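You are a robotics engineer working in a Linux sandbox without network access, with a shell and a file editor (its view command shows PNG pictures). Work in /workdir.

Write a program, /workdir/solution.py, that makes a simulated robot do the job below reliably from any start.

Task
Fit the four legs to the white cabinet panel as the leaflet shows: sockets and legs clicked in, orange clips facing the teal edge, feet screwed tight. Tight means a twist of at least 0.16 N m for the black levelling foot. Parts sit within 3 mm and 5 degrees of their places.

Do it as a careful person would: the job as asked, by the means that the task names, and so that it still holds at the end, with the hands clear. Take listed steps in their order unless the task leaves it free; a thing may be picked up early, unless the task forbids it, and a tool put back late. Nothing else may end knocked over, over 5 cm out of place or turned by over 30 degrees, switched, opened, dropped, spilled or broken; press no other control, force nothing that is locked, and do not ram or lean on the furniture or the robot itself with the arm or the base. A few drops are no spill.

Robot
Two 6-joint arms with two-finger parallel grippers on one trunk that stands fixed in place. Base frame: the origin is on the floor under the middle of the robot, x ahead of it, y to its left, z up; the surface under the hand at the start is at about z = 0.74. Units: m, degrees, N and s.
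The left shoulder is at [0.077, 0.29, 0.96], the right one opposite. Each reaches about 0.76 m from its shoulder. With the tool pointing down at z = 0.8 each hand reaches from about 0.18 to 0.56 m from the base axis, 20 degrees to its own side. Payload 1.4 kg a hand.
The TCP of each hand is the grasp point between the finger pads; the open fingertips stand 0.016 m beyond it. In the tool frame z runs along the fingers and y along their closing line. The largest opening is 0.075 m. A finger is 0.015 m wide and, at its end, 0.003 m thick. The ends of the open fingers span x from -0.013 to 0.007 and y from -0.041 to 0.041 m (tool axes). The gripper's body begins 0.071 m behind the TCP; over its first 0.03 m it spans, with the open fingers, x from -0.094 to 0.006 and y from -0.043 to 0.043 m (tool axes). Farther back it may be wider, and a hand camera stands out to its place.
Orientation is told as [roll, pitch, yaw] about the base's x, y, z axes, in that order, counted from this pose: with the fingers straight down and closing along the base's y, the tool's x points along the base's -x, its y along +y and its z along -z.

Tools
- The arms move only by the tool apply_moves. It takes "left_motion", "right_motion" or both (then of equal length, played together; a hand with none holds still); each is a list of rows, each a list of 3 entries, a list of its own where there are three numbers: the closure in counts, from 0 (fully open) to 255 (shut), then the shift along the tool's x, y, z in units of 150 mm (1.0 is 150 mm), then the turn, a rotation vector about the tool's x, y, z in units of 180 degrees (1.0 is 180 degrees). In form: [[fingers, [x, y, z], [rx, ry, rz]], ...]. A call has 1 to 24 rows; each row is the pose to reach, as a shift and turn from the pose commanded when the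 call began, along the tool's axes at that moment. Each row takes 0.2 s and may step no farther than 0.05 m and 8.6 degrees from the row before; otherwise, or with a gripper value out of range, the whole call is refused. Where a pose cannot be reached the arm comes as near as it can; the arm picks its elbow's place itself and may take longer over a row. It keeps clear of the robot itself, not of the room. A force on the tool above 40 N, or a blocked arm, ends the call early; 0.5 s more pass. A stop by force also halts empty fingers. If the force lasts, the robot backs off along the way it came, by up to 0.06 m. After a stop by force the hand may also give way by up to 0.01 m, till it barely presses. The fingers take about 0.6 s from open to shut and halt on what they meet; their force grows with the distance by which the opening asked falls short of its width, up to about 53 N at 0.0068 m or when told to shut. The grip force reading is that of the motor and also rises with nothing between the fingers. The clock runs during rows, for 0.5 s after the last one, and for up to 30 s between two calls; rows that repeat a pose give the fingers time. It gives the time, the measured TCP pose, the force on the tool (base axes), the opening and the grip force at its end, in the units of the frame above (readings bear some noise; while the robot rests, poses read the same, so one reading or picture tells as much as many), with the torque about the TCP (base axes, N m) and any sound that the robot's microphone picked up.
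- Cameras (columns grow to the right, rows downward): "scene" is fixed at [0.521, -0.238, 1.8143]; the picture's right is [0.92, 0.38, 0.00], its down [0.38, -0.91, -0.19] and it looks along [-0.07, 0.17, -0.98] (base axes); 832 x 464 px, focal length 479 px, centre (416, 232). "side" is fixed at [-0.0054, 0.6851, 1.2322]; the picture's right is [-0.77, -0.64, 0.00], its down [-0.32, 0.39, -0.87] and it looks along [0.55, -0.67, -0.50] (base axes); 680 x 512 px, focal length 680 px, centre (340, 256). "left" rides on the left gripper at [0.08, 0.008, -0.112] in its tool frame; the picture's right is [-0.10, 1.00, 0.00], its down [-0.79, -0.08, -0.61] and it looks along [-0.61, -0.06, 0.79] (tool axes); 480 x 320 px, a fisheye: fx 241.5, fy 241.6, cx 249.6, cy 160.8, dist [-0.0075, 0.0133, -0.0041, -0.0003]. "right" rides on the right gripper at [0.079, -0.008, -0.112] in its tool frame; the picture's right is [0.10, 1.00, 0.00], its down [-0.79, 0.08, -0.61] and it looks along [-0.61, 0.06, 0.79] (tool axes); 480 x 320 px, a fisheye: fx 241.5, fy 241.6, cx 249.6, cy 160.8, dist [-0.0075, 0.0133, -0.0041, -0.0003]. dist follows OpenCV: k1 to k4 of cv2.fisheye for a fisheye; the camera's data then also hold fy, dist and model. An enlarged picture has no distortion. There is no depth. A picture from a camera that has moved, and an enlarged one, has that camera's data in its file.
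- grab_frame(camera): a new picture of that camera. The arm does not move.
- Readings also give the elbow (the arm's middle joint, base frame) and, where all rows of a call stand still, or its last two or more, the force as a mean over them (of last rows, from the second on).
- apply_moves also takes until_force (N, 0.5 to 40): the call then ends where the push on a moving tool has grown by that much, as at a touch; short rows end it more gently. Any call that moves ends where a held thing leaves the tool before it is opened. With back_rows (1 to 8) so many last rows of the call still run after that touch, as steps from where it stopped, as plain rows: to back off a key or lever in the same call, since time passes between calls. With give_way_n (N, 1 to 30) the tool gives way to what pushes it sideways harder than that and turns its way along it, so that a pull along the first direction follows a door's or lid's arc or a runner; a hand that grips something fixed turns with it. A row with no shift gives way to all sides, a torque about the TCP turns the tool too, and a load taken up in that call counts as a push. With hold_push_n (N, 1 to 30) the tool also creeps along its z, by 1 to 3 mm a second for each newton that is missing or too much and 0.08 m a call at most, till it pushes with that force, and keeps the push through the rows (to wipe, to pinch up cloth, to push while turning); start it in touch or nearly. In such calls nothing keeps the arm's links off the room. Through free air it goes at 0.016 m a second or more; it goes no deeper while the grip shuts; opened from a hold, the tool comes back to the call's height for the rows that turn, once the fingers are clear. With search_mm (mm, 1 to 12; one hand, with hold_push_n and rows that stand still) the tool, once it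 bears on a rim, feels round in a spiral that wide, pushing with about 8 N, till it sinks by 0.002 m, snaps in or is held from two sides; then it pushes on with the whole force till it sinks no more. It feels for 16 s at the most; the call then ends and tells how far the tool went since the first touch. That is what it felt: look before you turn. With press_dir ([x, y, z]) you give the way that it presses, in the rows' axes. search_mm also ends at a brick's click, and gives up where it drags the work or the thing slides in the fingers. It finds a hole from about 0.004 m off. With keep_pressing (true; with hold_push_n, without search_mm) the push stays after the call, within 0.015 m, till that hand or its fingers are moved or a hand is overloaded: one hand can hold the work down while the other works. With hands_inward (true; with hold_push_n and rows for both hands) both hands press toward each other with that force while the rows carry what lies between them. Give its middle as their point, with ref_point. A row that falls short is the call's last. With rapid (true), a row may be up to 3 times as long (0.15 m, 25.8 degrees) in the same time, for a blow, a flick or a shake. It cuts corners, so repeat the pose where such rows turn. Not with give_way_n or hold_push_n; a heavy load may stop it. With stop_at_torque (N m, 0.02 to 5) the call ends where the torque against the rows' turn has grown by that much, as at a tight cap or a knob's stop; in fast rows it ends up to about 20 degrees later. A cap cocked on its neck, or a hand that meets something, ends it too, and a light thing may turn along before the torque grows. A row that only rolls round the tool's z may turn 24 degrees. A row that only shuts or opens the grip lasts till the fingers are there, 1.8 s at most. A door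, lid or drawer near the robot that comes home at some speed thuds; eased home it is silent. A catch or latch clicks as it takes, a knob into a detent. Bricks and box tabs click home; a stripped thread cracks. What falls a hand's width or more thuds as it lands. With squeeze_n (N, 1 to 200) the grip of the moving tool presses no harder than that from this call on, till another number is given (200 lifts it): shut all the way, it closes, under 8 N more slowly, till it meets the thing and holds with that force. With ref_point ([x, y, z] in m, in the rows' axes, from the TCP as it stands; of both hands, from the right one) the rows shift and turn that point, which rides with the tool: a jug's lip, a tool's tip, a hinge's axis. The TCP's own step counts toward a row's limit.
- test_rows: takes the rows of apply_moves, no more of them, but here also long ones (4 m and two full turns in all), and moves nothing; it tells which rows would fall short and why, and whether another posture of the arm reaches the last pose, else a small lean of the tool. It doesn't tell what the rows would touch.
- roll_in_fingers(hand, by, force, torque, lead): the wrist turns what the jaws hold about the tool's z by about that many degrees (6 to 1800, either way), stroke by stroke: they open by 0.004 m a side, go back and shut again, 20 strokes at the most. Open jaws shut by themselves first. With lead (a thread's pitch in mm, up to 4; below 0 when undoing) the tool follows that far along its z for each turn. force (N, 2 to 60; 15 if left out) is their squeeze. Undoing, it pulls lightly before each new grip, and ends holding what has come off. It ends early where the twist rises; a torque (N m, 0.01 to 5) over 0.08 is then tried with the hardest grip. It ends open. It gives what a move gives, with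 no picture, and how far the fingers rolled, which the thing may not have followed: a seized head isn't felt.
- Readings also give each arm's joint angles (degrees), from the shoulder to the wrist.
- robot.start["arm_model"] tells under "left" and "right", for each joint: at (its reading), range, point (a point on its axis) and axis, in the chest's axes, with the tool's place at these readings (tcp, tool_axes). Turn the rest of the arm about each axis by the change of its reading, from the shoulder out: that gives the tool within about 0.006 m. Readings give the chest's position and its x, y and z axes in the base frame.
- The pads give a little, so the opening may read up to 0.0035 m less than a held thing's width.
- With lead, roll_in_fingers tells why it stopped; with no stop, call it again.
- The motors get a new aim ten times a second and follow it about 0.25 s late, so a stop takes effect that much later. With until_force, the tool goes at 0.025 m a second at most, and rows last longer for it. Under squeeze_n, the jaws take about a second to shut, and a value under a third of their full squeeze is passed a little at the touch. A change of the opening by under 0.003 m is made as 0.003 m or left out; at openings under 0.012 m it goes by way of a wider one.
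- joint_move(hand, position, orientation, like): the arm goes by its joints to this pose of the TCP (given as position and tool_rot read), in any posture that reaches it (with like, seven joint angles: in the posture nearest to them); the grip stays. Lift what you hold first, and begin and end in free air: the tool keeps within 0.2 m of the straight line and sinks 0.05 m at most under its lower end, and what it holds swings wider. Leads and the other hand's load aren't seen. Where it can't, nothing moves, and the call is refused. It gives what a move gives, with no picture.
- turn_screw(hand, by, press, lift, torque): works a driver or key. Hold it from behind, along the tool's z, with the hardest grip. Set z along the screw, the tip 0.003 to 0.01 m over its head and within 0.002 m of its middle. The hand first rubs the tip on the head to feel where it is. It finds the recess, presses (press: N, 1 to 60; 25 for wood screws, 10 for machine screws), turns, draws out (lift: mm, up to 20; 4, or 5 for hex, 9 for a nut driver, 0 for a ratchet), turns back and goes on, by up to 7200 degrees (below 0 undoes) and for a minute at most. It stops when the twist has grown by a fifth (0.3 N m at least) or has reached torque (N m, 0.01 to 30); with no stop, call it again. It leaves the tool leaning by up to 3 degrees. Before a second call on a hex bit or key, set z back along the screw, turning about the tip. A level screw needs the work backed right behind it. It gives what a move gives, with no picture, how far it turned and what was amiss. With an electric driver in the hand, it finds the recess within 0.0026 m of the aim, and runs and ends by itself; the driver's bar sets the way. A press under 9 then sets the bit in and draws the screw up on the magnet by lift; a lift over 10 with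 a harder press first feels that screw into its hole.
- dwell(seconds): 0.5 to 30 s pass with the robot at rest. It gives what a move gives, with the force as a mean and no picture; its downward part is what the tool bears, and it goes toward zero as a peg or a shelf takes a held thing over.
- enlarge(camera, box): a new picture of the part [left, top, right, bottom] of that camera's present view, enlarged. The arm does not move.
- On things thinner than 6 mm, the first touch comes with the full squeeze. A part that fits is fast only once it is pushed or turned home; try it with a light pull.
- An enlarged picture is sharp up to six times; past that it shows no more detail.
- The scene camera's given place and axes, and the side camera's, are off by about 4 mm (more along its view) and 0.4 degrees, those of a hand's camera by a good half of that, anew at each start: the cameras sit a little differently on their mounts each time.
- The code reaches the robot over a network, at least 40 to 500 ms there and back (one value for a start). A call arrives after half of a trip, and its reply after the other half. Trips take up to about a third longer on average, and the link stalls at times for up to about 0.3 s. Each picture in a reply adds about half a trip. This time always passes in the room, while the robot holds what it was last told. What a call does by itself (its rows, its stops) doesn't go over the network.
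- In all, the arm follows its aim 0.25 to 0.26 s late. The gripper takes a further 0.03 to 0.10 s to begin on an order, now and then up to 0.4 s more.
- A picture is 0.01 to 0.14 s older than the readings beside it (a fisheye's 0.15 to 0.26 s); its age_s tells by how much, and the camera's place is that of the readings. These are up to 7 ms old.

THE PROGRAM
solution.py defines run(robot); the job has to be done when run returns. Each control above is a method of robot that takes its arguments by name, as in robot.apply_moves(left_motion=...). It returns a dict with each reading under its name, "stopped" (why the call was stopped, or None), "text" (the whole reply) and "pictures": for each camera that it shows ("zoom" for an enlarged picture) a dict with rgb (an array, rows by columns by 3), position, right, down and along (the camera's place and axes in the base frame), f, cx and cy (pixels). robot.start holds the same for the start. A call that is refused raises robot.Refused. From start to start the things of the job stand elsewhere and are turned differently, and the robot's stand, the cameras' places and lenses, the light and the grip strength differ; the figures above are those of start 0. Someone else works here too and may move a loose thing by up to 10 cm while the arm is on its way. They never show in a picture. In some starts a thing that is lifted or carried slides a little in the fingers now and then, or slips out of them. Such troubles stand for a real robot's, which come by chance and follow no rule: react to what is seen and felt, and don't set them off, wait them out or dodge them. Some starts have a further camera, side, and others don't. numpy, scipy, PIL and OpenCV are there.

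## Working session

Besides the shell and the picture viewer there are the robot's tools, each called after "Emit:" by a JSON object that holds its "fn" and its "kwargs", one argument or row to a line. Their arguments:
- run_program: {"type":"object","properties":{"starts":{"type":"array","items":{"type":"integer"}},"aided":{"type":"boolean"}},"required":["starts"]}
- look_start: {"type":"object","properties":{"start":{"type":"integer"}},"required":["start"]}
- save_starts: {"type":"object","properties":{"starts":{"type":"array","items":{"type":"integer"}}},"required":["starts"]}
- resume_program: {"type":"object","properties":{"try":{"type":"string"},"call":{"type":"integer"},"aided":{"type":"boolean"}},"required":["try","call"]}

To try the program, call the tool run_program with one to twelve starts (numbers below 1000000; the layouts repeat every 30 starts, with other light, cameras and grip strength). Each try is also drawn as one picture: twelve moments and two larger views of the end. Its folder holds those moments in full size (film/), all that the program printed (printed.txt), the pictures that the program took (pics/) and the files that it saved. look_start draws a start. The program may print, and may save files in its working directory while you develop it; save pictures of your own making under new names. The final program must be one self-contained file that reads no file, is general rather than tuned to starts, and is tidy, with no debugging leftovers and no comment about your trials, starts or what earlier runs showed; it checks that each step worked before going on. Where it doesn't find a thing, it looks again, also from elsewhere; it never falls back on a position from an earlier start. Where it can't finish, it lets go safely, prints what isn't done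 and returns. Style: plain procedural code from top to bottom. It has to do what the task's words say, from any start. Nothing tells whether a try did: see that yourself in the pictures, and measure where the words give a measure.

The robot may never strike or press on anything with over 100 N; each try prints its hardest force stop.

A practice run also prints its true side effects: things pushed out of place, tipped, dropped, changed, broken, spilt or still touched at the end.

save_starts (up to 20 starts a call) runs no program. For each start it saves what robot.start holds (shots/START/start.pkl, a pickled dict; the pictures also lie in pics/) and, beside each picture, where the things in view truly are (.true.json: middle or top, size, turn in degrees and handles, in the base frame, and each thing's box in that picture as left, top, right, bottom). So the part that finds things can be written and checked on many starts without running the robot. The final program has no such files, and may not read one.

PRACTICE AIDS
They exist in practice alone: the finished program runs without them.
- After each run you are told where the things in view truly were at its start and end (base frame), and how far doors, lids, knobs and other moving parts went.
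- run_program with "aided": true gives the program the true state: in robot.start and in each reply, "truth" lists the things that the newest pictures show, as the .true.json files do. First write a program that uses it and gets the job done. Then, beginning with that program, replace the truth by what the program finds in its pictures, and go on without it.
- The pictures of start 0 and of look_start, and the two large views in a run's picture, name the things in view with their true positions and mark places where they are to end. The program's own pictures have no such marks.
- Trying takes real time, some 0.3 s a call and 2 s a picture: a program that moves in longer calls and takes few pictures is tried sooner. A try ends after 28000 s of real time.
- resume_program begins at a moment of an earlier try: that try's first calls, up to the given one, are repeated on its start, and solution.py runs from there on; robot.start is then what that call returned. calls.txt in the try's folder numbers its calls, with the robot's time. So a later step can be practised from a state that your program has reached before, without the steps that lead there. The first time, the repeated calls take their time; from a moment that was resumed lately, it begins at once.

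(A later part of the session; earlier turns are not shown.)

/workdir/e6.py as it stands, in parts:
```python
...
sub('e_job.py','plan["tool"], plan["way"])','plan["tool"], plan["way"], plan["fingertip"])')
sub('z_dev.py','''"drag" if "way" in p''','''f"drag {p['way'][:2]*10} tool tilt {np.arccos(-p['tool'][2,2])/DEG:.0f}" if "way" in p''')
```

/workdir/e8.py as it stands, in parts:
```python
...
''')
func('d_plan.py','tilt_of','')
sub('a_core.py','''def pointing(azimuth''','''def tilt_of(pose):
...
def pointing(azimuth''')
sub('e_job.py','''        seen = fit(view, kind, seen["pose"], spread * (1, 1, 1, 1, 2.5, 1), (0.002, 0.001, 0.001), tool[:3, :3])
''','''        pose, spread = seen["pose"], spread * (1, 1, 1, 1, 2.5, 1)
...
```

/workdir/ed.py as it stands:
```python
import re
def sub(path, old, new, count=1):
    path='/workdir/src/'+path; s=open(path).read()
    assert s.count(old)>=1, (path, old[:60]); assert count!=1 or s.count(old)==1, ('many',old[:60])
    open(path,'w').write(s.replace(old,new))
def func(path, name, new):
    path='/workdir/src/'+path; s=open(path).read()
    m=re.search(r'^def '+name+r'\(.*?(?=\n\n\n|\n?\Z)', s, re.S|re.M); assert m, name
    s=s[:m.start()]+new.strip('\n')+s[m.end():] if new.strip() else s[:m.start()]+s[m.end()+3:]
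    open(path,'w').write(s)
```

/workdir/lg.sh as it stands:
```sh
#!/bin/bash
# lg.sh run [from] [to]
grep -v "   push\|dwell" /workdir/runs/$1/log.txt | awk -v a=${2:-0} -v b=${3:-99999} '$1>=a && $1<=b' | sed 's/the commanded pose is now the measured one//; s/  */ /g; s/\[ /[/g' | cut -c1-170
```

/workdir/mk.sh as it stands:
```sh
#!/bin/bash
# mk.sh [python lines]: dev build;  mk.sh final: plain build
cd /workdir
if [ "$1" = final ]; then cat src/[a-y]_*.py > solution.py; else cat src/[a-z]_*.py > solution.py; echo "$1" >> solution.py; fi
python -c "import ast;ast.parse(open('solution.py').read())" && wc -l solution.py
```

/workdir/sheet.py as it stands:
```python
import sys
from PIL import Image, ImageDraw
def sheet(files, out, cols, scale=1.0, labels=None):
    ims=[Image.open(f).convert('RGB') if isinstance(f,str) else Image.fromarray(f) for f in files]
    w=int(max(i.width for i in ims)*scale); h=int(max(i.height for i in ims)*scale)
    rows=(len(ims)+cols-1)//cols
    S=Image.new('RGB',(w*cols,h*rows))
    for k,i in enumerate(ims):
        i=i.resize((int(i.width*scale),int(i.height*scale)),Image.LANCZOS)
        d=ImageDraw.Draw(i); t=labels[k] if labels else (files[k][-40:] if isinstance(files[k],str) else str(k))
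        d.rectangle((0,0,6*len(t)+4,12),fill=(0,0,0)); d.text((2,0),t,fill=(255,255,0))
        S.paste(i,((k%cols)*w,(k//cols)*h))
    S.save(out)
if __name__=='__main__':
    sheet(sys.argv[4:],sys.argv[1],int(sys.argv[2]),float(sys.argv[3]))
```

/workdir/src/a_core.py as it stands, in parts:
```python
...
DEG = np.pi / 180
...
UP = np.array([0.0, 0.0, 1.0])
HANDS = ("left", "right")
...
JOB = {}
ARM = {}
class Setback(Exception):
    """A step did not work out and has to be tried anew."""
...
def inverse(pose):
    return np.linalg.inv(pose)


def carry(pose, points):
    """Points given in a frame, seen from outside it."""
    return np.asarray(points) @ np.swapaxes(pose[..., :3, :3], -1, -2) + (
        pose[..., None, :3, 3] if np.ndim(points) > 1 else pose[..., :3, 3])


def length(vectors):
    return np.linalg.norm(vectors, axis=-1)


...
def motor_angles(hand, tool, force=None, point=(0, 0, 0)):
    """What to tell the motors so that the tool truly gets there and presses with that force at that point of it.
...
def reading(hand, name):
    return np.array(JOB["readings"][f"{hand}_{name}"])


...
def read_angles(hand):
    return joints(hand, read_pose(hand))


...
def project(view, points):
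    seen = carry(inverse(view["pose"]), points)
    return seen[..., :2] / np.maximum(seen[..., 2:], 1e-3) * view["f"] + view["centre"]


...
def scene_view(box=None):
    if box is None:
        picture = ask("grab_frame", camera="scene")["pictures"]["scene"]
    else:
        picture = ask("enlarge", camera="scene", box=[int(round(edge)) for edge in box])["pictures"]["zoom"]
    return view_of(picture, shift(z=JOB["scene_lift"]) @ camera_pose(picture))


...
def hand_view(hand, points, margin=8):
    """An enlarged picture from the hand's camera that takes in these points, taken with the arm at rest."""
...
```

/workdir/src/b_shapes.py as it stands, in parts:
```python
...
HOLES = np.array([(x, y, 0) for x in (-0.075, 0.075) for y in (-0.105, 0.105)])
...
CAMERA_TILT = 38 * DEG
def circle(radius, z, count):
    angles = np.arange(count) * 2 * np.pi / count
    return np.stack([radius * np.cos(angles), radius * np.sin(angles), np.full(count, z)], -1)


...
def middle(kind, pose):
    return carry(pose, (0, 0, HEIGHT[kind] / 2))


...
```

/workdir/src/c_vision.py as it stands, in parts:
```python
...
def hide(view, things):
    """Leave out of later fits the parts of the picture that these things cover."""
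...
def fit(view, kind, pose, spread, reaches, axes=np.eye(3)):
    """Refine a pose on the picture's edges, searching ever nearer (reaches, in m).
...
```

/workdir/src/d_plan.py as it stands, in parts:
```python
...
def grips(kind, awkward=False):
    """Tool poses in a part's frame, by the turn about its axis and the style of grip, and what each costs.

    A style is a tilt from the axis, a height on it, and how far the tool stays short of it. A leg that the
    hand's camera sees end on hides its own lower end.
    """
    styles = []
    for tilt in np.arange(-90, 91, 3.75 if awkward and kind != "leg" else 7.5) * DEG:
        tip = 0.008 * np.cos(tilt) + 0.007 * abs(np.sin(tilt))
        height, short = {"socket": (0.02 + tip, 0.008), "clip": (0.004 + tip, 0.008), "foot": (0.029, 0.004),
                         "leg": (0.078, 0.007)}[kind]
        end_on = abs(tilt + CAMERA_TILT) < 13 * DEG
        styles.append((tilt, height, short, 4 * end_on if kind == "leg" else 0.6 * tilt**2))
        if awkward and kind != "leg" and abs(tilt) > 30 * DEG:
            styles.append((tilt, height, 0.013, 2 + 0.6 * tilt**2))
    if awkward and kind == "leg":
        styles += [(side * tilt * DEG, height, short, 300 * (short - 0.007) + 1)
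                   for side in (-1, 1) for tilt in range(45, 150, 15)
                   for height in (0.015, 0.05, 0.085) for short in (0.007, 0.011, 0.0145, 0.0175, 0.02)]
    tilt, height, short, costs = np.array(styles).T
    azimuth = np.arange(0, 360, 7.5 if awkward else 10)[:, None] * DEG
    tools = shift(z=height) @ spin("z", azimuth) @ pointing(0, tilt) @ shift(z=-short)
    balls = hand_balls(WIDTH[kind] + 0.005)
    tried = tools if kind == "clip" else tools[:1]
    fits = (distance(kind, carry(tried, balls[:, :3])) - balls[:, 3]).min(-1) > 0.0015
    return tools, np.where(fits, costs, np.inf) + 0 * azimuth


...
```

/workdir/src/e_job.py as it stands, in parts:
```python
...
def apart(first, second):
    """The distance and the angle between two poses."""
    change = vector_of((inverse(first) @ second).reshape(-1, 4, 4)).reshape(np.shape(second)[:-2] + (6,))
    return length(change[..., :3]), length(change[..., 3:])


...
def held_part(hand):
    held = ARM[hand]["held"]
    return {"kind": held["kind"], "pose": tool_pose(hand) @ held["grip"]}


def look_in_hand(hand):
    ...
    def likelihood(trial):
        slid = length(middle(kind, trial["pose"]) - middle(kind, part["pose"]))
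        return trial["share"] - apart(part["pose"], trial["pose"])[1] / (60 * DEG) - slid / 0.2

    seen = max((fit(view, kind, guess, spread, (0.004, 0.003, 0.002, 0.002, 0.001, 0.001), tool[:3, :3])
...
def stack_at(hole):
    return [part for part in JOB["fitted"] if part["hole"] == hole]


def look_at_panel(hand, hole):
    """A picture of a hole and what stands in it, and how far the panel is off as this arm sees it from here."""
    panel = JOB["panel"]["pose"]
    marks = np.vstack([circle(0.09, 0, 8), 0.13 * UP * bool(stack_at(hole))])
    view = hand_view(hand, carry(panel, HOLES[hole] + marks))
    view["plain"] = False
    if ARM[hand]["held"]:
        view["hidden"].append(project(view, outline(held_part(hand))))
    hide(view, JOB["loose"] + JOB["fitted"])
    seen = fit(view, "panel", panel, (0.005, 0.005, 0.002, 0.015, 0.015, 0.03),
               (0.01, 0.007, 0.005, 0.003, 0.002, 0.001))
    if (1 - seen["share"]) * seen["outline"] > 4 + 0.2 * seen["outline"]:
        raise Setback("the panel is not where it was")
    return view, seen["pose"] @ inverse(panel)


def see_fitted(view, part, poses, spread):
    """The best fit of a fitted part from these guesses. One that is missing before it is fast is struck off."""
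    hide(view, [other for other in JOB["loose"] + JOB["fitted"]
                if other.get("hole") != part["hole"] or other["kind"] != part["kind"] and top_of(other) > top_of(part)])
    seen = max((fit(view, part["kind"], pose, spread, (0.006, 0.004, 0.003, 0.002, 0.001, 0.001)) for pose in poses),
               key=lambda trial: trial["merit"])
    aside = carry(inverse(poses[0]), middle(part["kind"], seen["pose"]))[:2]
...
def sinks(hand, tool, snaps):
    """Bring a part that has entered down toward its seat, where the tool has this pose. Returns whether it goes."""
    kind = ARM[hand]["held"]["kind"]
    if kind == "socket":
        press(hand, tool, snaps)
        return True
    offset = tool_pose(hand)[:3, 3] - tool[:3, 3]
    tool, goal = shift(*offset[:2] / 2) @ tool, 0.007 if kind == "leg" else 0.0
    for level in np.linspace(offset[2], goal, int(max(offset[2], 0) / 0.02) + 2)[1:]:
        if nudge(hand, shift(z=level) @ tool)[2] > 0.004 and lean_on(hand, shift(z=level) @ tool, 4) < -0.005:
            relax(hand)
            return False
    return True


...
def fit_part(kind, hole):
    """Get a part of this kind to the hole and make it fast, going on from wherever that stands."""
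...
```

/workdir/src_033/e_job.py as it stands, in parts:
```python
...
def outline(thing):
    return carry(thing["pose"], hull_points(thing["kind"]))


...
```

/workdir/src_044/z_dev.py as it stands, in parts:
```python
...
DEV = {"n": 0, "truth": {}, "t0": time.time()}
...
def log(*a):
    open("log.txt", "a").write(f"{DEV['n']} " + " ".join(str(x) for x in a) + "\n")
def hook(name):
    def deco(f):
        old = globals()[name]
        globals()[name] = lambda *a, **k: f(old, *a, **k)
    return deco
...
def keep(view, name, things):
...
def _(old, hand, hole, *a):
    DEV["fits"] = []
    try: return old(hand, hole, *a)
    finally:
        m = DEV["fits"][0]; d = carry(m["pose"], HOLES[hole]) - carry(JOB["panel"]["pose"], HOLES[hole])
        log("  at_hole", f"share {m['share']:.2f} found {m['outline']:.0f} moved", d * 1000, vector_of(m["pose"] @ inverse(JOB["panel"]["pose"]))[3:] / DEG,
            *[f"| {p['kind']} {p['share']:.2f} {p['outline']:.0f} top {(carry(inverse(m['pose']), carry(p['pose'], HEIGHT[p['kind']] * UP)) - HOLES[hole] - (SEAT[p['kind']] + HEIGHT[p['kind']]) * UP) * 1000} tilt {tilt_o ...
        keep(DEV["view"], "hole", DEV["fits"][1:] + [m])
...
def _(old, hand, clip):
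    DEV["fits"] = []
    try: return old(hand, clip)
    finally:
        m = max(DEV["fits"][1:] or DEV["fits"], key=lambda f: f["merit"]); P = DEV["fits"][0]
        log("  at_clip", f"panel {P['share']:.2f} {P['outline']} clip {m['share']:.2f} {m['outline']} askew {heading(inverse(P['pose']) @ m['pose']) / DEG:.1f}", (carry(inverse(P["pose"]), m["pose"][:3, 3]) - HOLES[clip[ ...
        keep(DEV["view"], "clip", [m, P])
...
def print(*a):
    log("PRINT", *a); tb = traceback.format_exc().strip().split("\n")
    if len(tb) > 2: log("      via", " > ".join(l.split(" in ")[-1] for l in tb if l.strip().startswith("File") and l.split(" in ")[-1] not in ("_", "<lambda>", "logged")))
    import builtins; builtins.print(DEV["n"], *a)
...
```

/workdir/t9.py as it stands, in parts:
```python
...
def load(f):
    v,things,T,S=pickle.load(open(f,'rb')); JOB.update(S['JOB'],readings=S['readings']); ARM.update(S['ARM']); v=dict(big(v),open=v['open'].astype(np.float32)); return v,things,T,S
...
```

```bash
cd /workdir; cat > e10.py <<'EOF'
from ed import *
sub('e_job.py','''        return trial["share"] - apart(part["pose"], trial["pose"])[1] / (60 * DEG) - slid / 0.2
''','''        evidence = trial["merit"] / 40 if kind == "leg" else trial["share"]
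        return evidence - apart(part["pose"], trial["pose"])[1] / (60 * DEG) - slid / 0.2
''')
func('e_job.py','look_at_panel','''
def look_at_panel(hand, hole):
    """A picture of a hole and what stands in it, and how far the panel is off as this arm sees it from here.

    Where the hand hides the edges round the hole, a wider picture is taken.
    """
    panel = JOB["panel"]["pose"]
    for radius in (0.09, 0.22):
        marks = np.vstack([circle(radius, 0, 8), 0.13 * UP * bool(stack_at(hole))])
        view = hand_view(hand, carry(panel, HOLES[hole] + marks))
        view["plain"] = False
        if ARM[hand]["held"]:
            view["hidden"].append(project(view, outline(held_part(hand))))
        hide(view, JOB["loose"] + JOB["fitted"])
        seen = fit(view, "panel", panel, (0.005, 0.005, 0.002, 0.015, 0.015, 0.03),
                   (0.01, 0.007, 0.005, 0.003, 0.002, 0.001))
        if seen["outline"] > 20:
            break
    if (1 - seen["share"]) * seen["outline"] > 4 + 0.2 * seen["outline"]:
        raise Setback("the panel is not where it was")
    return view, seen["pose"] @ inverse(panel)
''')
sub('d_plan.py','''        end_on = abs(tilt + CAMERA_TILT) < 13 * DEG
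''','''        end_on = np.exp(-((tilt + CAMERA_TILT) / (14 * DEG)) ** 2)
''')
sub('z_dev.py','''        m = DEV["fits"][0]; d = carry''','''        if len(DEV["fits"]) > 1 and DEV["fits"][1]["kind"] == "panel": log("  narrow", DEV["fits"].pop(0)["outline"])
        m = DEV["fits"][0]; d = carry''')
sub('z_dev.py','''        m = max(DEV["fits"][1:] or''','''        if len(DEV["fits"]) > 1 and DEV["fits"][1]["kind"] == "panel": DEV["fits"].pop(0)
        m = max(DEV["fits"][1:] or''')
EOF
python e10.py; ./lg.sh 043_start138 160 260; ls runs/043_start138/state_0[12]*; cat > exp_a.py <<'EOF'
DEV.update(resume="/workdir/runs/043_start138/state_0180.pkl", stop=200)
EOF
```

```text
160 look_at share 0.97 found 126 moved [-2.7 -3.3 0.6] 2deg err[-0.5 -1.9 0.8] tilt 1/0
163 shut 0.0418 tilt 44
166 in_hand share 0.85 found 85 moved [0.3 -0.1 0.7] [-0.1 -0.3 0.1] err[-0.4 -3.8 0.7] tilt 1/1
168 in_hand share 0.80 found 87 moved [0.1 -2.3 -0.6] [-0.2 0.5 0.2] err[1.7 -1.5 -1.5] tilt 1/1
169 at_hole share 1.00 found 94 moved [1.6 -0.3 -1.2] [0.1 0.1 0. ]
172 enters True [-0.1 -2.9 -9.4] tilt 45
174 ! ['heard: snap']
174 pressed [-0.3 -1.7 -0.9] tilt 45
174 sinks True [-0.3 -1.7 -0.9]
185 survey ccffffllll panel [501.9 78.1] -179.7 off [-3.1 8.1 0. ]
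185 STEP ('leg', 1) t 349
185 plan left 3.4 [532.7 385.7 755. ] tilt 91 
188 look_at share 0.83 found 156 moved [0.4 2.9 -1.1] 1deg err[-0.7 3.6 -2. ] tilt 91/90
193 shut 0.0309 tilt 16
196 in_hand share 0.87 found 62 moved [-1.4 -0. -0.5] [0.2 -0. 0.7] err[0.4 1.6 -1.3] tilt 91/90
198 in_hand share 0.98 found 56 moved [0.3 -0.8 -1.7] [-0. 0.1 -0. ] err[9.1 -5. -3.8] tilt 1/0
199 at_hole share 1.00 found 15 moved [-0. -2.2 0.4] [-0.1 -0. -0. ] | socket 0.67 3 top [-0.6 0.3 0.2] tilt 0.4
204 enters True [0.1 -0.7 -7.7] tilt 75
207 sinks False [0.3 2.2 18.2]
214 enters True [-1.1 0.8 -6.8] tilt 75
217 sinks False [-0.7 1.9 22.9]
221 enters True [0.4 -0. -7.6] tilt 75
224 sinks False [-1.1 1.2 19. ]
231 enters True [0.5 0.1 -7.1] tilt 75
234 sinks False [-0.8 1.7 18.6]
239 enters True [-1.1 0.6 -7.5] tilt 75
242 sinks False [-3.7 3.2 18.2]
245 in_hand share 0.97 found 59 moved [-0.3 0.7 -0.2] [-0.1 -0.4 -0.3] err[10.3 -4.4 -2.7] tilt 2/1
246 at_hole share 1.00 found 15 moved [0.1 -1.4 0.2] [-0.1 0. 0.1] | socket 0.00 1 top [0.3 0.1 0. ] tilt 0.1
253 enters True [-0.7 0.2 -7.1] tilt 75
256 sinks False [-0.4 1.6 18.5]
runs/043_start138/state_0125.pkl
runs/043_start138/state_0157.pkl
runs/043_start138/state_0185.pkl
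```

```bash
cd /workdir; ./mk.sh 'DEV.update(resume="/workdir/runs/043_start138/state_0185.pkl", stop=200)'
```

```text
2225 solution.py
```

Emit:
{"fn": "resume_program", "kwargs": {
  "try": "043_start138",
  "call": 185,
  "aided": true
}}

```text
start 138: the program ran to its end; ended at 470 s after 67 calls; force stops 0; side effects: none; picture: runs/048_start138/film.png
truly, at the start (base frame, m): white cabinet panel middle [0.502, 0.07, 0.749], turned -90.0 degrees; orange plinth clip middle [0.736, 0.304, 0.748], turned -101.0 degrees; orange plinth clip middle [0.567, -0.26, 0.748], turned -160.0 degrees; black leg socket middle [0.327, 0.121, 0.76], turned -68.0 degrees; grey cabinet leg middle [0.537, 0.377, 0.756], turned 25.0 degrees; black levelling foot middle [0.404, 0.29, 0.757], turned -105.0 degrees; black leg socket middle [0.488, -0.242, 0.76], turned -5.0 degrees; grey cabinet leg middle [0.34, -0.021, 0.756], turned 149.0 degrees; black levelling foot middle [0.373, -0.138, 0.757], turned -69.0 degrees; black leg socket middle [0.58, 0.287, 0.764], turned -90.0 degrees; grey cabinet leg middle [0.655, 0.287, 0.756], turned -33.0 degrees; black levelling foot middle [0.336, 0.395, 0.757], turned 152.0 degrees; black leg socket middle [0.672, -0.246, 0.76], turned 54.0 degrees; grey cabinet leg middle [0.309, -0.265, 0.756], turned -46.0 degrees; black levelling foot middle [0.398, -0.23, 0.757], turned -88.0 degrees; shelf pin box middle [0.374, -0.568, 0.903], turned -86.0 degrees
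truly, at the end (base frame, m): white cabinet panel middle [0.502, 0.07, 0.749], turned -90.0 degrees; orange plinth clip middle [0.736, 0.304, 0.748], turned -101.0 degrees; orange plinth clip middle [0.567, -0.26, 0.748], turned -160.0 degrees; black leg socket middle [0.43, -0.035, 0.766], turned -63.0 degrees; grey cabinet leg middle [0.537, 0.377, 0.756], turned 25.0 degrees; black levelling foot middle [0.404, 0.29, 0.757], turned -105.0 degrees; black leg socket middle [0.58, -0.035, 0.766], turned 45.0 degrees; grey cabinet leg middle [0.58, -0.035, 0.813], turned 89.0 degrees; black levelling foot middle [0.373, -0.138, 0.757], turned -69.0 degrees; black leg socket middle [0.58, 0.175, 0.766], turned -45.0 degrees; grey cabinet leg middle [0.655, 0.287, 0.756], turned -33.0 degrees; black levelling foot middle [0.336, 0.395, 0.757], turned 152.0 degrees; black leg socket middle [0.429, 0.175, 0.767], turned 145.0 degrees; grey cabinet leg middle [0.309, -0.265, 0.756], turned -46.0 degrees; black levelling foot middle [0.398, -0.23, 0.757], turned -88.0 degrees; shelf pin box middle [0.374, -0.568, 0.903], turned -86.0 degrees
```

```bash
cd /workdir; ./lg.sh 048_start138; python sheet.py v/a.png 4 0.9 runs/048_start138/z_*hole.jpg
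```

```text
190 survey ccfffffllll panel [501.9 78.1] -179.7 off [-3.1 8. 0. ]
190 STEP ('leg', 1) t 219
190 plan left 1.2 [338.6 -13.8 755.6] tilt 90 
194 look_at share 0.94 found 97 moved [-1.3 -0.3 -2. ] 3deg err[0.5 -1.2 -2.4] tilt 93/90
200 shut 0.0311 tilt 18
203 in_hand share 0.93 found 99 moved [2.6 0.2 -1.9] [-0.1 -2.4 0.2] err[-0.7 -1.7 0.5] tilt 90/90
205 in_hand share 0.95 found 100 moved [-0.2 -0.1 -0.2] [0.2 -3. -0.6] err[1.7 -2.2 -0.4] tilt 3/1
206 at_hole share 1.00 found 43 moved [-0.4 -0.2 -0.7] [0.1 0.4 -0.2] | socket 0.99 82 top [-0.1 -1.3 1.1] tilt 0.3
211 enters True [-0.1 -0. -4.1] tilt 69
214 sinks False [1.3 -0.2 22. ]
217 enters True [-0.7 0.1 -4.1] tilt 69
220 sinks False [0.8 0.5 21.3]
225 enters True [-0.5 -1.9 -10.7] tilt 69
226 sinks True [-0.3 -3.7 0.1]
236 at_hole share 1.00 found 58 moved [0.1 -1.2 -0.1] [-0.3 -0.1 -0.1] | leg 0.90 98 top [-0.9 0.2 -0.1] tilt 0.4
242 ! ['heard: snap']
242 pressed [1.1 2.1 -4. ] tilt 55
252 survey ccfffflll panel [501.8 78.1] -179.7 off [-3.2 8.1 0. ]
252 STEP ('leg', 0) t 337
252 END t 337
```

View /workdir/v/a.png

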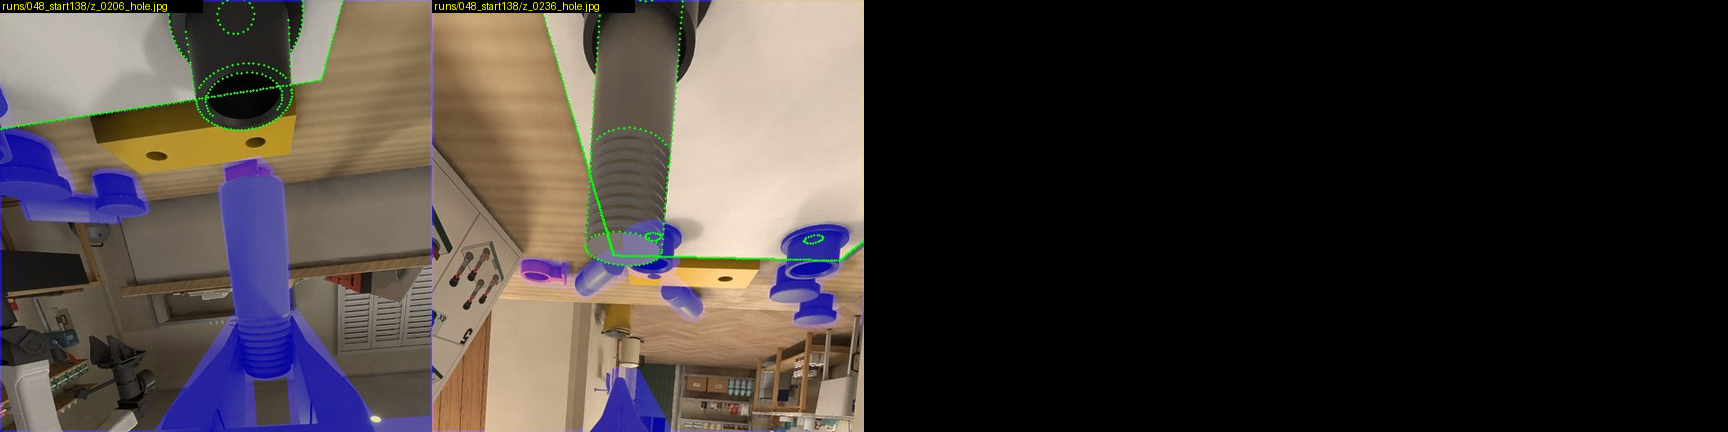

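```bash
cd /workdir; cat > exp_a.py <<'EOF'
def script():
    for p in JOB["loose"]:
        c = middle(p["kind"], p["pose"])
        if p["kind"] == "leg" and length(c[:2] - (0.533, 0.386)) > 0.02: JOB["misses"] += [c] * 4
    try: fit_part("leg", 1)
    except Setback as e: print(e)
DEV.update(resume="/workdir/runs/043_start138/state_0185.pkl", script=script)
EOF
./mk.sh "$(cat exp_a.py)"
```

```text
2231 solution.py
```

Emit:
{"fn": "resume_program", "kwargs": {
  "try": "043_start138",
  "call": 185,
  "aided": true
}}

```text
start 138: the program ran to its end; ended at 396 s after 25 calls; force stops 0; side effects: leg tube is still touched; picture: runs/049_start138/film.png
truly, at the start (base frame, m): white cabinet panel middle [0.502, 0.07, 0.749], turned -90.0 degrees; orange plinth clip middle [0.736, 0.304, 0.748], turned -101.0 degrees; orange plinth clip middle [0.567, -0.26, 0.748], turned -160.0 degrees; black leg socket middle [0.327, 0.121, 0.76], turned -68.0 degrees; grey cabinet leg middle [0.537, 0.377, 0.756], turned 25.0 degrees; black levelling foot middle [0.404, 0.29, 0.757], turned -105.0 degrees; black leg socket middle [0.488, -0.242, 0.76], turned -5.0 degrees; grey cabinet leg middle [0.34, -0.021, 0.756], turned 149.0 degrees; black levelling foot middle [0.373, -0.138, 0.757], turned -69.0 degrees; black leg socket middle [0.58, 0.287, 0.764], turned -90.0 degrees; grey cabinet leg middle [0.655, 0.287, 0.756], turned -33.0 degrees; black levelling foot middle [0.336, 0.395, 0.757], turned 152.0 degrees; black leg socket middle [0.672, -0.246, 0.76], turned 54.0 degrees; grey cabinet leg middle [0.309, -0.265, 0.756], turned -46.0 degrees; black levelling foot middle [0.398, -0.23, 0.757], turned -88.0 degrees; shelf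 pin box middle [0.374, -0.568, 0.903], turned -86.0 degrees
truly, at the end (base frame, m): white cabinet panel middle [0.502, 0.07, 0.749], turned -90.0 degrees; orange plinth clip middle [0.736, 0.304, 0.748], turned -101.0 degrees; orange plinth clip middle [0.567, -0.26, 0.748], turned -160.0 degrees; black leg socket middle [0.43, -0.035, 0.766], turned -63.0 degrees; grey cabinet leg middle [0.565, -0.03, 0.836], turned 80.0 degrees; black levelling foot middle [0.404, 0.29, 0.757], turned -105.0 degrees; black leg socket middle [0.579, -0.035, 0.766], turned 45.0 degrees; grey cabinet leg middle [0.34, -0.021, 0.756], turned 149.0 degrees; black levelling foot middle [0.373, -0.138, 0.757], turned -69.0 degrees; black leg socket middle [0.58, 0.175, 0.766], turned -45.0 degrees; grey cabinet leg middle [0.655, 0.287, 0.756], turned -33.0 degrees; black levelling foot middle [0.336, 0.395, 0.757], turned 152.0 degrees; black leg socket middle [0.429, 0.175, 0.767], turned 145.0 degrees; grey cabinet leg middle [0.309, -0.265, 0.756], turned -46.0 degrees; black levelling foot middle [0.398, -0.23, 0.757], turned -88.0 degrees; socket rack middle [0.535, -0.147, 0.748], turned -90.0 degrees
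210 the left hand is held up
```

```bash
cd /workdir; ./lg.sh 049_start138; python sheet.py v/a.png 4 0.9 runs/049_start138/z_*hole.jpg
```

```text
185 plan left 3.4 [532.7 385.7 755. ] tilt 91 
188 look_at share 0.74 found 156 moved [-0.1 2.6 -0.7] 1deg err[-1.2 3.3 -1.6] tilt 90/90
195 shut 0.0311 tilt 16
198 in_hand share 0.86 found 61 moved [1.6 -0.2 -1.3] [0.1 0.9 0.3] err[0.4 -0.8 0.5] tilt 90/90
200 in_hand share 1.00 found 61 moved [-0.1 -0.2 -0.3] [0. -0.6 0.1] err[9.7 -5.1 -2.4] tilt 1/1
202 narrow 15
202 at_hole share 0.88 found 60 moved [7.4 -2.5 0.2] [-0.4 -0.1 0. ] | socket 0.00 1 top [0.1 0.5 0.1] tilt 0.2
210 PRINT the left hand is held up
210 via script > fit_part > insert > enters > steer
210 END t 48
```

View /workdir/v/a.png

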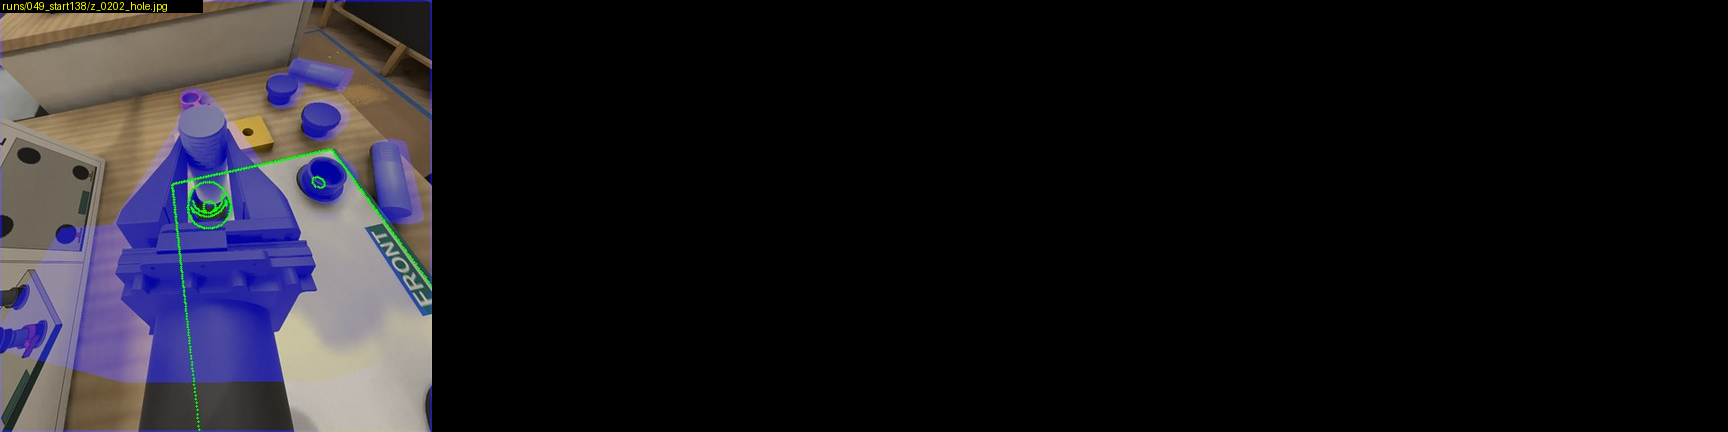

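```bash
cd /workdir; cat > exp_a.py <<'EOF'
@hook("nudge")
def _(old, hand, tool):
    r = old(hand, tool); log("     nudge", r * 1000, "q", read_angles(hand) / DEG, "lag", (ARM[hand]["aim"] - read_angles(hand)) / DEG, "want", motor_angles(hand, tool) / DEG, reading(hand, "wrist_force")); return r
def script():
    for p in JOB["loose"]:
        c = middle(p["kind"], p["pose"])
        if p["kind"] == "leg" and length(c[:2] - (0.533, 0.386)) > 0.02: JOB["misses"] += [c] * 4
    try: fit_part("leg", 1)
    except Setback as e: print(e)
    sv = scene_view(); p = project(sv, np.array([(0.45, -0.1, 0.76), (0.75, -0.1, 0.76), (0.75, 0.3, 0.9), (0.45, 0.3, 0.9)])); sv = scene_view([*np.maximum(p.min(0), 0), *p.max(0)]); hide(sv, []); keep(sv, "y", [])
    log(ARM["left"]["errors"][:12] / DEG, ARM["left"]["errors"][12:15] * 1000)
DEV.update(resume="/workdir/runs/043_start138/state_0185.pkl", script=script)
EOF
./mk.sh "$(cat exp_a.py)"
```

```text
2236 solution.py
```

Emit:
{"fn": "resume_program", "kwargs": {
  "try": "043_start138",
  "call": 185,
  "aided": true
}}

```text
start 138: the program ran to its end; ended at 420 s after 43 calls; force stops 1, the hardest at 40 N; side effects: leg tube is still touched; picture: runs/050_start138/film.png
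truly, at the start (base frame, m): white cabinet panel middle [0.502, 0.07, 0.749], turned -90.0 degrees; orange plinth clip middle [0.736, 0.304, 0.748], turned -101.0 degrees; orange plinth clip middle [0.567, -0.26, 0.748], turned -160.0 degrees; black leg socket middle [0.327, 0.121, 0.76], turned -68.0 degrees; grey cabinet leg middle [0.537, 0.377, 0.756], turned 25.0 degrees; black levelling foot middle [0.404, 0.29, 0.757], turned -105.0 degrees; black leg socket middle [0.488, -0.242, 0.76], turned -5.0 degrees; grey cabinet leg middle [0.34, -0.021, 0.756], turned 149.0 degrees; black levelling foot middle [0.373, -0.138, 0.757], turned -69.0 degrees; black leg socket middle [0.58, 0.287, 0.764], turned -90.0 degrees; grey cabinet leg middle [0.655, 0.287, 0.756], turned -33.0 degrees; black levelling foot middle [0.336, 0.395, 0.757], turned 152.0 degrees; black leg socket middle [0.672, -0.246, 0.76], turned 54.0 degrees; grey cabinet leg middle [0.309, -0.265, 0.756], turned -46.0 degrees; black levelling foot middle [0.398, -0.23, 0.757], turned -88.0 degrees; shelf pin box middle [0.374, -0.568, 0.903], turned -86.0 degrees
truly, at the end (base frame, m): white cabinet panel middle [0.502, 0.07, 0.749], turned -90.0 degrees; orange plinth clip middle [0.736, 0.304, 0.748], turned -101.0 degrees; orange plinth clip middle [0.567, -0.26, 0.748], turned -160.0 degrees; black leg socket middle [0.43, -0.035, 0.766], turned -63.0 degrees; grey cabinet leg middle [0.563, -0.028, 0.837], turned 79.0 degrees; black levelling foot middle [0.404, 0.29, 0.757], turned -105.0 degrees; black leg socket middle [0.579, -0.035, 0.766], turned 45.0 degrees; grey cabinet leg middle [0.34, -0.021, 0.756], turned 149.0 degrees; black levelling foot middle [0.373, -0.138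, 0.757], turned -69.0 degrees; black leg socket middle [0.58, 0.175, 0.766], turned -45.0 degrees; grey cabinet leg middle [0.655, 0.287, 0.756], turned -33.0 degrees; black levelling foot middle [0.336, 0.395, 0.757], turned 152.0 degrees; black leg socket middle [0.429, 0.175, 0.767], turned 145.0 degrees; grey cabinet leg middle [0.309, -0.265, 0.756], turned -46.0 degrees; black levelling foot middle [0.398, -0.23, 0.757], turned -88.0 degrees; socket rack middle [0.535, -0.147, 0.748], turned -90.0 degrees
226 the left arm stopped: stopped in row 4 (left hand): the force on the tool passed its limit at 40 N (the readings are from after the stop); the commanded pose is now the measured one
```

```bash
cd /workdir; awk '$1>=198' runs/050_start138/log.txt | sed 's/  */ /g; s/\[ /[/g' | cut -c1-220; python sheet.py v/a.png 4 1 runs/050_start138/z_*y.jpg
```

```text
199 in_hand share 0.97 found 64 moved [-0.6 0.2 1.6] [0. -1.2 0.1] err[8.4 -5.6 -3.2] tilt 2/1
201 narrow 16
201 at_hole share 0.90 found 61 moved [6.4 -2.3 0.2] [-0.4 -0.1 0. ] | socket 0.00 1 top [0.2 0.5 0.1] tilt 0.2
202 nudge [0.5 0.1 -0.1] q [-16.6 82.7 32.5 35. 73.9 -111.8] lag [-0.1 0.5 -0.8 0.8 0.5 0.1] want [-16.7 82.8 32. 36.2 73.7 -111.5] [-5. 0.8 0.6]
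203 nudge [-0.6 -0.1 -2.8] q [-16.7 83.9 31.8 35.6 73.7 -111.7] lag [-0.1 0.2 -0.8 0.9 -0.2 0.4] want [-16.7 83.6 31.7 35.6 73.7 -111.5] [-3.9 -0.1 -0.5]
203 push 5 [-0.6 -0.1 -3.8]
204 enters True [0.2 -0.7 -7.8] tilt 75
205 nudge [-0.5 1.6 12.7] q [-16.5 85.3 30.7 33.5 76.1 -111.4] lag [-0. 1.9 0.5 0.8 -2.2 -0.5] want [-16.7 86. 30.3 34.6 73.7 -111.5] [-4.3 1.5 2.3]
205 push 4 [-0.5 1.6 12.7]
207 sinks False [-1.1 4.1 17.8]
208 nudge [0.1 0.7 -8.1] q [-16.5 83.6 31. 38.5 72.6 -110.5] lag [-0.2 -1.9 2.7 -2.1 0.2 -0.6] want [-16.6 82.1 33.4 35.6 73.7 -111.3] [9. -1.6 -3.1]
209 nudge [1.2 -0.4 3.3] q [-16.6 81.7 33.3 35.8 73.3 -111.5] lag [-0.2 -0.8 1.3 -1.3 0.6 -0.3] want [-16.6 82.1 33.4 35.6 73.7 -111.3] [7.9 -0.7 -0.9]
210 nudge [-1.8 -0.2 -8.5] q [-16.7 82.5 34.3 34.7 73.6 -111.3] lag [-0.1 -0. 0.2 -0.3 0.8 0.2] want [-16.6 82.1 33.4 35.6 73.7 -111.3] [-7.7 1.1 1.9]
211 nudge [-0.1 1.2 1.5] q [-16.5 81.6 34.1 35.5 73.9 -111.4] lag [0. 0.1 -1. 0.4 0.6 0.3] want [-16.6 82.1 33.4 35.6 73.7 -111.3] [-3.5 0.5 -0.3]
212 nudge [0.9 -0.1 -1.5] q [-16.6 83.7 31.8 35.5 73.6 -110.9] lag [-0.1 -0.4 0.2 -0.6 0.3 -0.1] want [-16.6 83. 33.1 35.1 73.7 -111.3] [11.9 -2.1 -3.9]
212 push 5 [0.9 -0.1 -2.5]
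213 enters True [1.1 0.8 -7.6] tilt 75
214 nudge [-0.8 -0.3 15.7] q [-16.6 85.2 30.3 33.7 76.4 -111.2] lag [-0.2 1.9 -0.2 1. -2.5 -0.2] want [-16.6 86. 30.3 35. 73.7 -111.2] [5.8 0. -0.8]
214 push 4 [-0.8 -0.3 15.7]
216 sinks False [-1.2 3.1 25.7]
217 nudge [1. 1.8 -3. ] q [-16.7 83.2 31.6 36. 73.3 -112. ] lag [-0.4 -0.7 -0.1 -0.1 -0.2 -0.2] want [-16.8 82.9 31.9 35.6 73.6 -112.1] [-2.2 0.4 -0.3]
218 nudge [-1.3 -1.9 -1. ] q [-17.1 82.5 32.8 35.2 73.3 -112.5] lag [-0.1 -0.3 -0.6 0.2 0.5 0.3] want [-16.8 82.9 31.9 35.6 73.6 -112.1] [6.1 -1.7 -1.8]
219 nudge [-1.2 0.9 -3. ] q [-16.8 83.7 32.1 35.3 73.5 -111.6] lag [0.1 0.4 -1.1 -0.3 0.6 -0.2] want [-16.8 83.7 31.6 35.1 73.6 -112.1] [-10.3 1.2 0.6]
220 nudge [0.2 -0.9 -1.8] q [-16.9 84.1 31.4 34.3 73.9 -112.6] lag [-0. -0. -0.9 0.5 0.4 0.3] want [-16.8 83.7 31.6 35.1 73.6 -112.1] [1.8 -0.2 -0.8]
220 push 5 [0.2 -0.9 -2.8]
221 enters True [1.2 -0.7 -7. ] tilt 75
222 nudge [-1.6 2.6 9.2] q [-16.5 85.3 31. 33.8 75.8 -111.8] lag [-0.1 1.5 -0.4 -0.2 -1.9 -0.7] want [-16.8 86.5 29.4 34.8 73.7 -111.8] [-20.9 4. 6.3]
222 push 4 [-1.6 2.6 9.2]
224 sinks False [-1.7 0.9 18.4]
225 ! stopped in row 4 (left hand): the force on the tool passed its limit at 40 N (the readings are from after the stop); the commanded pose is now the measured one 
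226 PRINT the left arm stopped: stopped in row 4 (left hand): the force on the tool passed its limit at 40 N (the readings are from after the stop); the commanded pose is now the measured one
226 via script > fit_part > insert > enters > steer > nudge > move
228 [-0. -0.7 0. 5.1 -0.6 -3.3 -0. 0. -0. -0.1 0. 0. ] [18.4 7.2 -5. ]
228 END t 77
```

View /workdir/v/a.png

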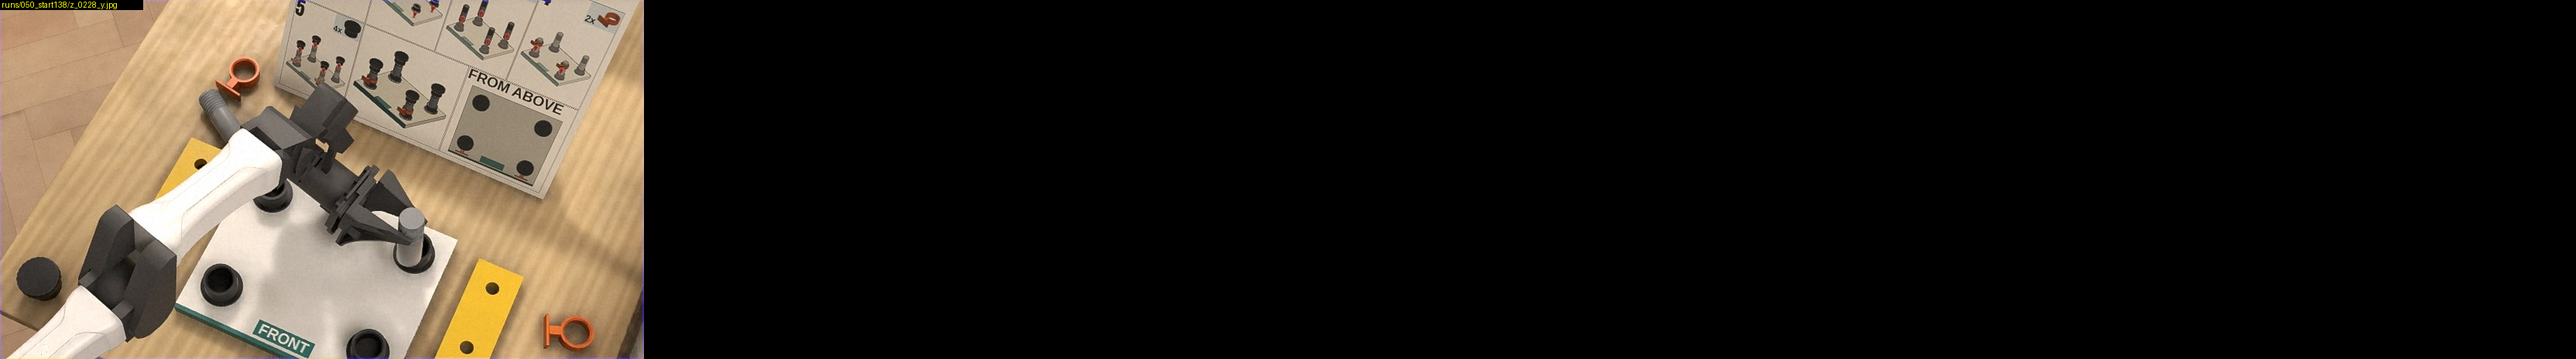

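```bash
cd /workdir; cat > t50.py <<'EOF'
exec(open('/workdir/t9.py').read().split("if __name__")[0])
rows=[]
for d in sorted(sum([glob.glob(f'runs/{p}_*') for p in sys.argv[1:]],[])):
    L=open(d+'/log.txt').read().split('\n'); kind=None
    for i,l in enumerate(L):
        if 'STEP (' in l and "'" in l: kind=l.split("'")[1]
        if ' at_hole ' in l:
            n=int(l.split()[0]); k=0; ok=False
            for m in L[i+1:]:
                if ' enters ' in m: k+=1
                if 'sinks True' in m: ok=True; break
                if ' at_hole ' in m or 'PRINT' in m or 'STEP' in m or 'in_hand' in m: break
            if not k: continue
            v,things,T,S=pickle.load(open(f'{d}/z_{n:04d}_hole.pkl','rb')); JOB.update(readings=S['readings']); H=[h for h in HANDS if S['ARM'][h]['held']]
            q=read_angles(H[0])/DEG; rows.append((q[2],d[5:],n,kind,k,ok,q))
rows.sort(key=lambda r:r[0])
for r in rows:
    if r[0]<52 or r[4]>2: print(*r[1:])
print(len(rows))
EOF
python t50.py 037 041 043
```

```text
037_start98 77 socket 1 True [-27.2  71.3  32.4  40.8  -8.6 -12.2]
037_start125 720 foot 1 True [-21.8  62.6  35.2  34.   14.9  11. ]
037_start86 704 foot 1 True [-11.9  54.7  36.3  67.   11.4  24.9]
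037_start125 929 foot 1 True [ 9.8 57.9 36.4 49.6 -4.  -6.1]
037_start125 115 socket 1 True [ 9.5 67.4 37.  46.3 -3.7 -6.1]
041_start128 77 socket 1 True [-33.9  71.7  37.2  35.6 -39.1 -38.3]
037_start125 148 socket 1 True [-31.   65.5  37.9  64.8   2.3   3.4]
037_start86 243 leg 1 True [  44.    74.4   37.9   53.6   64.9 -105.3]
037_start77 246 leg 1 True [ 47.5  74.3  37.9  59.2  67.7 -98. ]
043_start138 246 leg 8 False [ -16.7   77.7   38.1   37.    73.4 -111.1]
043_start138 199 leg 5 False [ -16.4   76.5   38.3   37.4   73.5 -110.5]
037_start125 1098 foot 1 True [-31.7  54.   38.4  67.9  -3.4 -11.1]
043_start138 338 leg 1 True [ -16.8   76.9   38.9   35.8   74.1 -111.2]
037_start125 81 socket 1 True [-23.6  69.3  39.6  28.5   5.3   3.8]
037_start74 451 clip 1 True [ 24.8  56.6  39.6  49.1 -22.3 -31.4]
037_start74 78 socket 1 True [32.1 65.6 39.9 46.6 16.8 31.4]
037_start81 111 socket 1 True [ 21.6  63.7  40.5  66.5  -6.4 -19.3]
037_start86 79 socket 1 True [ 23.4  65.1  41.1  48.6 -18.3 -32.5]
037_start85 479 clip 1 True [34.8 54.4 41.9 75.6 37.3 77.4]
037_start74 682 foot 1 True [-14.9  52.2  43.1  60.8  17.8  35.7]
037_start77 735 foot 1 True [-18.2  50.7  44.1  61.5   9.9  23.7]
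037_start77 116 socket 2 True [-26.3  63.   44.7  68.8  -6.6  96.7]
043_start136 167 socket 1 True [58.7 66.7 45.  34.8 39.2 39.8]
037_start77 579 foot 2 True [-33.6  52.3  45.2  43.   -2.   -4.8]
037_start86 554 foot 1 True [ 24.2  52.4  45.7  47.3 -14.  -16.6]
037_start77 83 socket 1 True [32.7 62.6 45.9 47.3 20.2 38.6]
043_start133 74 socket 1 True [ 16.4  65.3  46.1  35.9 -39.  -46.7]
037_start86 119 socket 1 True [-18.   61.6  46.2  61.8 -26.9 -71.9]
043_start140 209 leg 1 True [25.  52.2 47.  60.5  0.7  3.8]
037_start98 109 socket 1 True [14.6 61.7 47.1 43.  16.7 30.1]
037_start86 284 leg 1 True [  3.6  61.1  47.6  68.3  46.4 -92.9]
037_start74 112 socket 1 True [-15.8  60.5  47.9  53.4  12.5  35.2]
037_start81 78 socket 1 True [-24.9  60.9  48.   57.1  14.8  38.9]
037_start98 447 leg 1 True [  30.2   68.9   48.5   44.3   67.2 -107.1]
037_start74 544 foot 1 True [ 27.1  50.8  48.6  40.8  -9.2 -11. ]
043_start138 169 socket 1 True [ 44.7  63.2  48.7  37.4 -37.2 -42.3]
037_start85 109 socket 1 True [ 22.   60.2  48.8  69.9   0.8 100.1]
043_start138 73 socket 1 True [29.  60.8 49.3 41.4 12.9 29.4]
037_start127 228 leg 1 True [ 60.6  58.1  49.6  70.3  36.4 -90.5]
043_start135 468 clip 1 True [-53.1  47.7  51.6  52.7   2.5   0.5]
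041_start128 109 socket 1 True [  9.1  59.3  51.7  40.1 -16.2 -33. ]
043_start140 908 foot 1 True [52.4 47.2 52.  50.9  0.7  5. ]
041_start128 524 clip 3 True [51.5 51.  52.7 61.7 51.4 73.9]
041_start131 239 leg 5 False [-41.   56.   54.3  67.1 -39.   94.3]
041_start131 320 leg 5 False [ 36.8  57.2  56.8  70.5  43.  -77.7]
041_start131 360 leg 8 False [ 37.   54.1  64.5  63.2  43.2 -84.1]
037_start125 285 leg 5 False [23.9 55.  67.4  6.1 63.5 32.5]
037_start125 509 leg 5 False [ -5.1  45.8  73.8  64.6 -40.7  81.9]
041_start131 420 leg 11 False [ 36.7  44.7  81.6  45.6  42.9 -98.5]
043_start136 218 leg 3 True [-23.   47.7  86.5 -25.   42.2  14.3]
037_start125 321 leg 8 False [ -1.3  45.7  88.4 -20.5 -49.1 -20.7]
043_start160 395 leg 8 False [  5.4  32.7 102.7  68.5 -36.5  57.8]
043_start160 336 leg 5 False [ 56.9  31.  103.2  69.   38.9 -54.3]
043_start160 480 leg 11 False [  5.5  32.1 104.1  67.1 -36.4  58.8]
037_start125 1234 foot 5 True [ 23.4  18.1 106.7  16.3  34.7  33.3]
037_start74 244 leg 4 True [-28.8  35.4 108.8 -30.4 -42.2  -9.9]
037_start127 271 leg 5 False [ 45.6  24.9 113.6  25.3  72.2  77.8]
037_start86 506 clip 3 True [-25.9   9.7 113.7  27.6 -24.5 -40.4]
037_start85 916 foot 3 True [-43.    0.1 118.5  39.3 -19.3 -44.1]
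037_start127 301 leg 8 False [  2.6  20.5 122.8   3.  -70.1 -47.7]
037_start127 346 leg 11 False [ 44.6  17.1 128.9  -7.6  66.3  50.5]
041_start130 416 clip 3 True [ 26.4 -13.4 137.4  19.9  -8.3 -10.6]
037_start85 360 leg 3 True [-46.8  11.4 148.6 -55.5  22.7   5.4]
284
```

```bash
cd /workdir; python - <<'EOF'
from ed import *
sub('e_job.py','0.007 if kind == "leg" else 0.0','0.003 if kind == "leg" else 0.0')
EOF
./mk.sh 'DEV.update(resume="/workdir/runs/043_start187/state_0193.pkl", stop=215, verbose=1)'
```

```text
2225 solution.py
```

Emit:
{"fn": "resume_program", "kwargs": {
  "try": "043_start187",
  "call": 193,
  "aided": true
}}

```text
start 187: the program ran to its end; ended at 398 s after 43 calls; force stops 0; side effects: none; picture: runs/051_start187/film.png
truly, at the start (base frame, m): white cabinet panel middle [0.352, -0.03, 0.749], turned -90.0 degrees; orange plinth clip middle [0.453, 0.297, 0.748], turned 124.0 degrees; orange plinth clip middle [0.511, -0.32, 0.748], turned 141.0 degrees; black leg socket middle [0.431, 0.185, 0.764], turned -88.0 degrees; grey cabinet leg middle [0.178, 0.095, 0.756], turned -166.0 degrees; black levelling foot middle [0.258, 0.184, 0.757], turned -73.0 degrees; black leg socket middle [0.611, -0.301, 0.76], turned -156.0 degrees; grey cabinet leg middle [0.512, -0.211, 0.756], turned 4.0 degrees; black levelling foot middle [0.309, -0.365, 0.757], turned -91.0 degrees; black leg socket middle [0.581, 0.3, 0.76], turned 131.0 degrees; grey cabinet leg middle [0.268, 0.363, 0.756], turned -155.0 degrees; black levelling foot middle [0.228, 0.272, 0.757], turned -94.0 degrees; black leg socket middle [0.276, -0.285, 0.76], turned -34.0 degrees; grey cabinet leg middle [0.195, -0.357, 0.756],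 turned 166.0 degrees; black levelling foot middle [0.185, -0.25, 0.757], turned -132.0 degrees; socket rack middle [0.375, -0.238, 0.748], turned -93.0 degrees
truly, at the end (base frame, m): white cabinet panel middle [0.351, -0.031, 0.749], turned -90.0 degrees; orange plinth clip middle [0.453, 0.297, 0.748], turned 124.0 degrees; orange plinth clip middle [0.511, -0.32, 0.748], turned 141.0 degrees; black leg socket middle [0.429, 0.074, 0.766], turned -124.0 degrees; grey cabinet leg middle [0.363, -0.025, 0.774], turned 133.0 degrees; black levelling foot middle [0.258, 0.184, 0.757], turned -73.0 degrees; black leg socket middle [0.278, -0.135, 0.767], turned -81.0 degrees; grey cabinet leg middle [0.512, -0.211, 0.756], turned 4.0 degrees; black levelling foot middle [0.309, -0.365, 0.757], turned -91.0 degrees; black leg socket middle [0.279, 0.075, 0.767], turned 24.0 degrees; grey cabinet leg middle [0.268, 0.363, 0.756], turned -155.0 degrees; black levelling foot middle [0.228, 0.272, 0.757], turned -94.0 degrees; black leg socket middle [0.429, -0.136, 0.766], turned -23.0 degrees; grey cabinet leg middle [0.195, -0.357, 0.756], turned 166.0 degrees; black levelling foot middle [0.185, -0.25, 0.757], turned -132.0 degrees; shelf pin box middle [0.224, -0.668, 0.903], turned -86.0 degrees
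227 Setback: the leg is not where it was.
```

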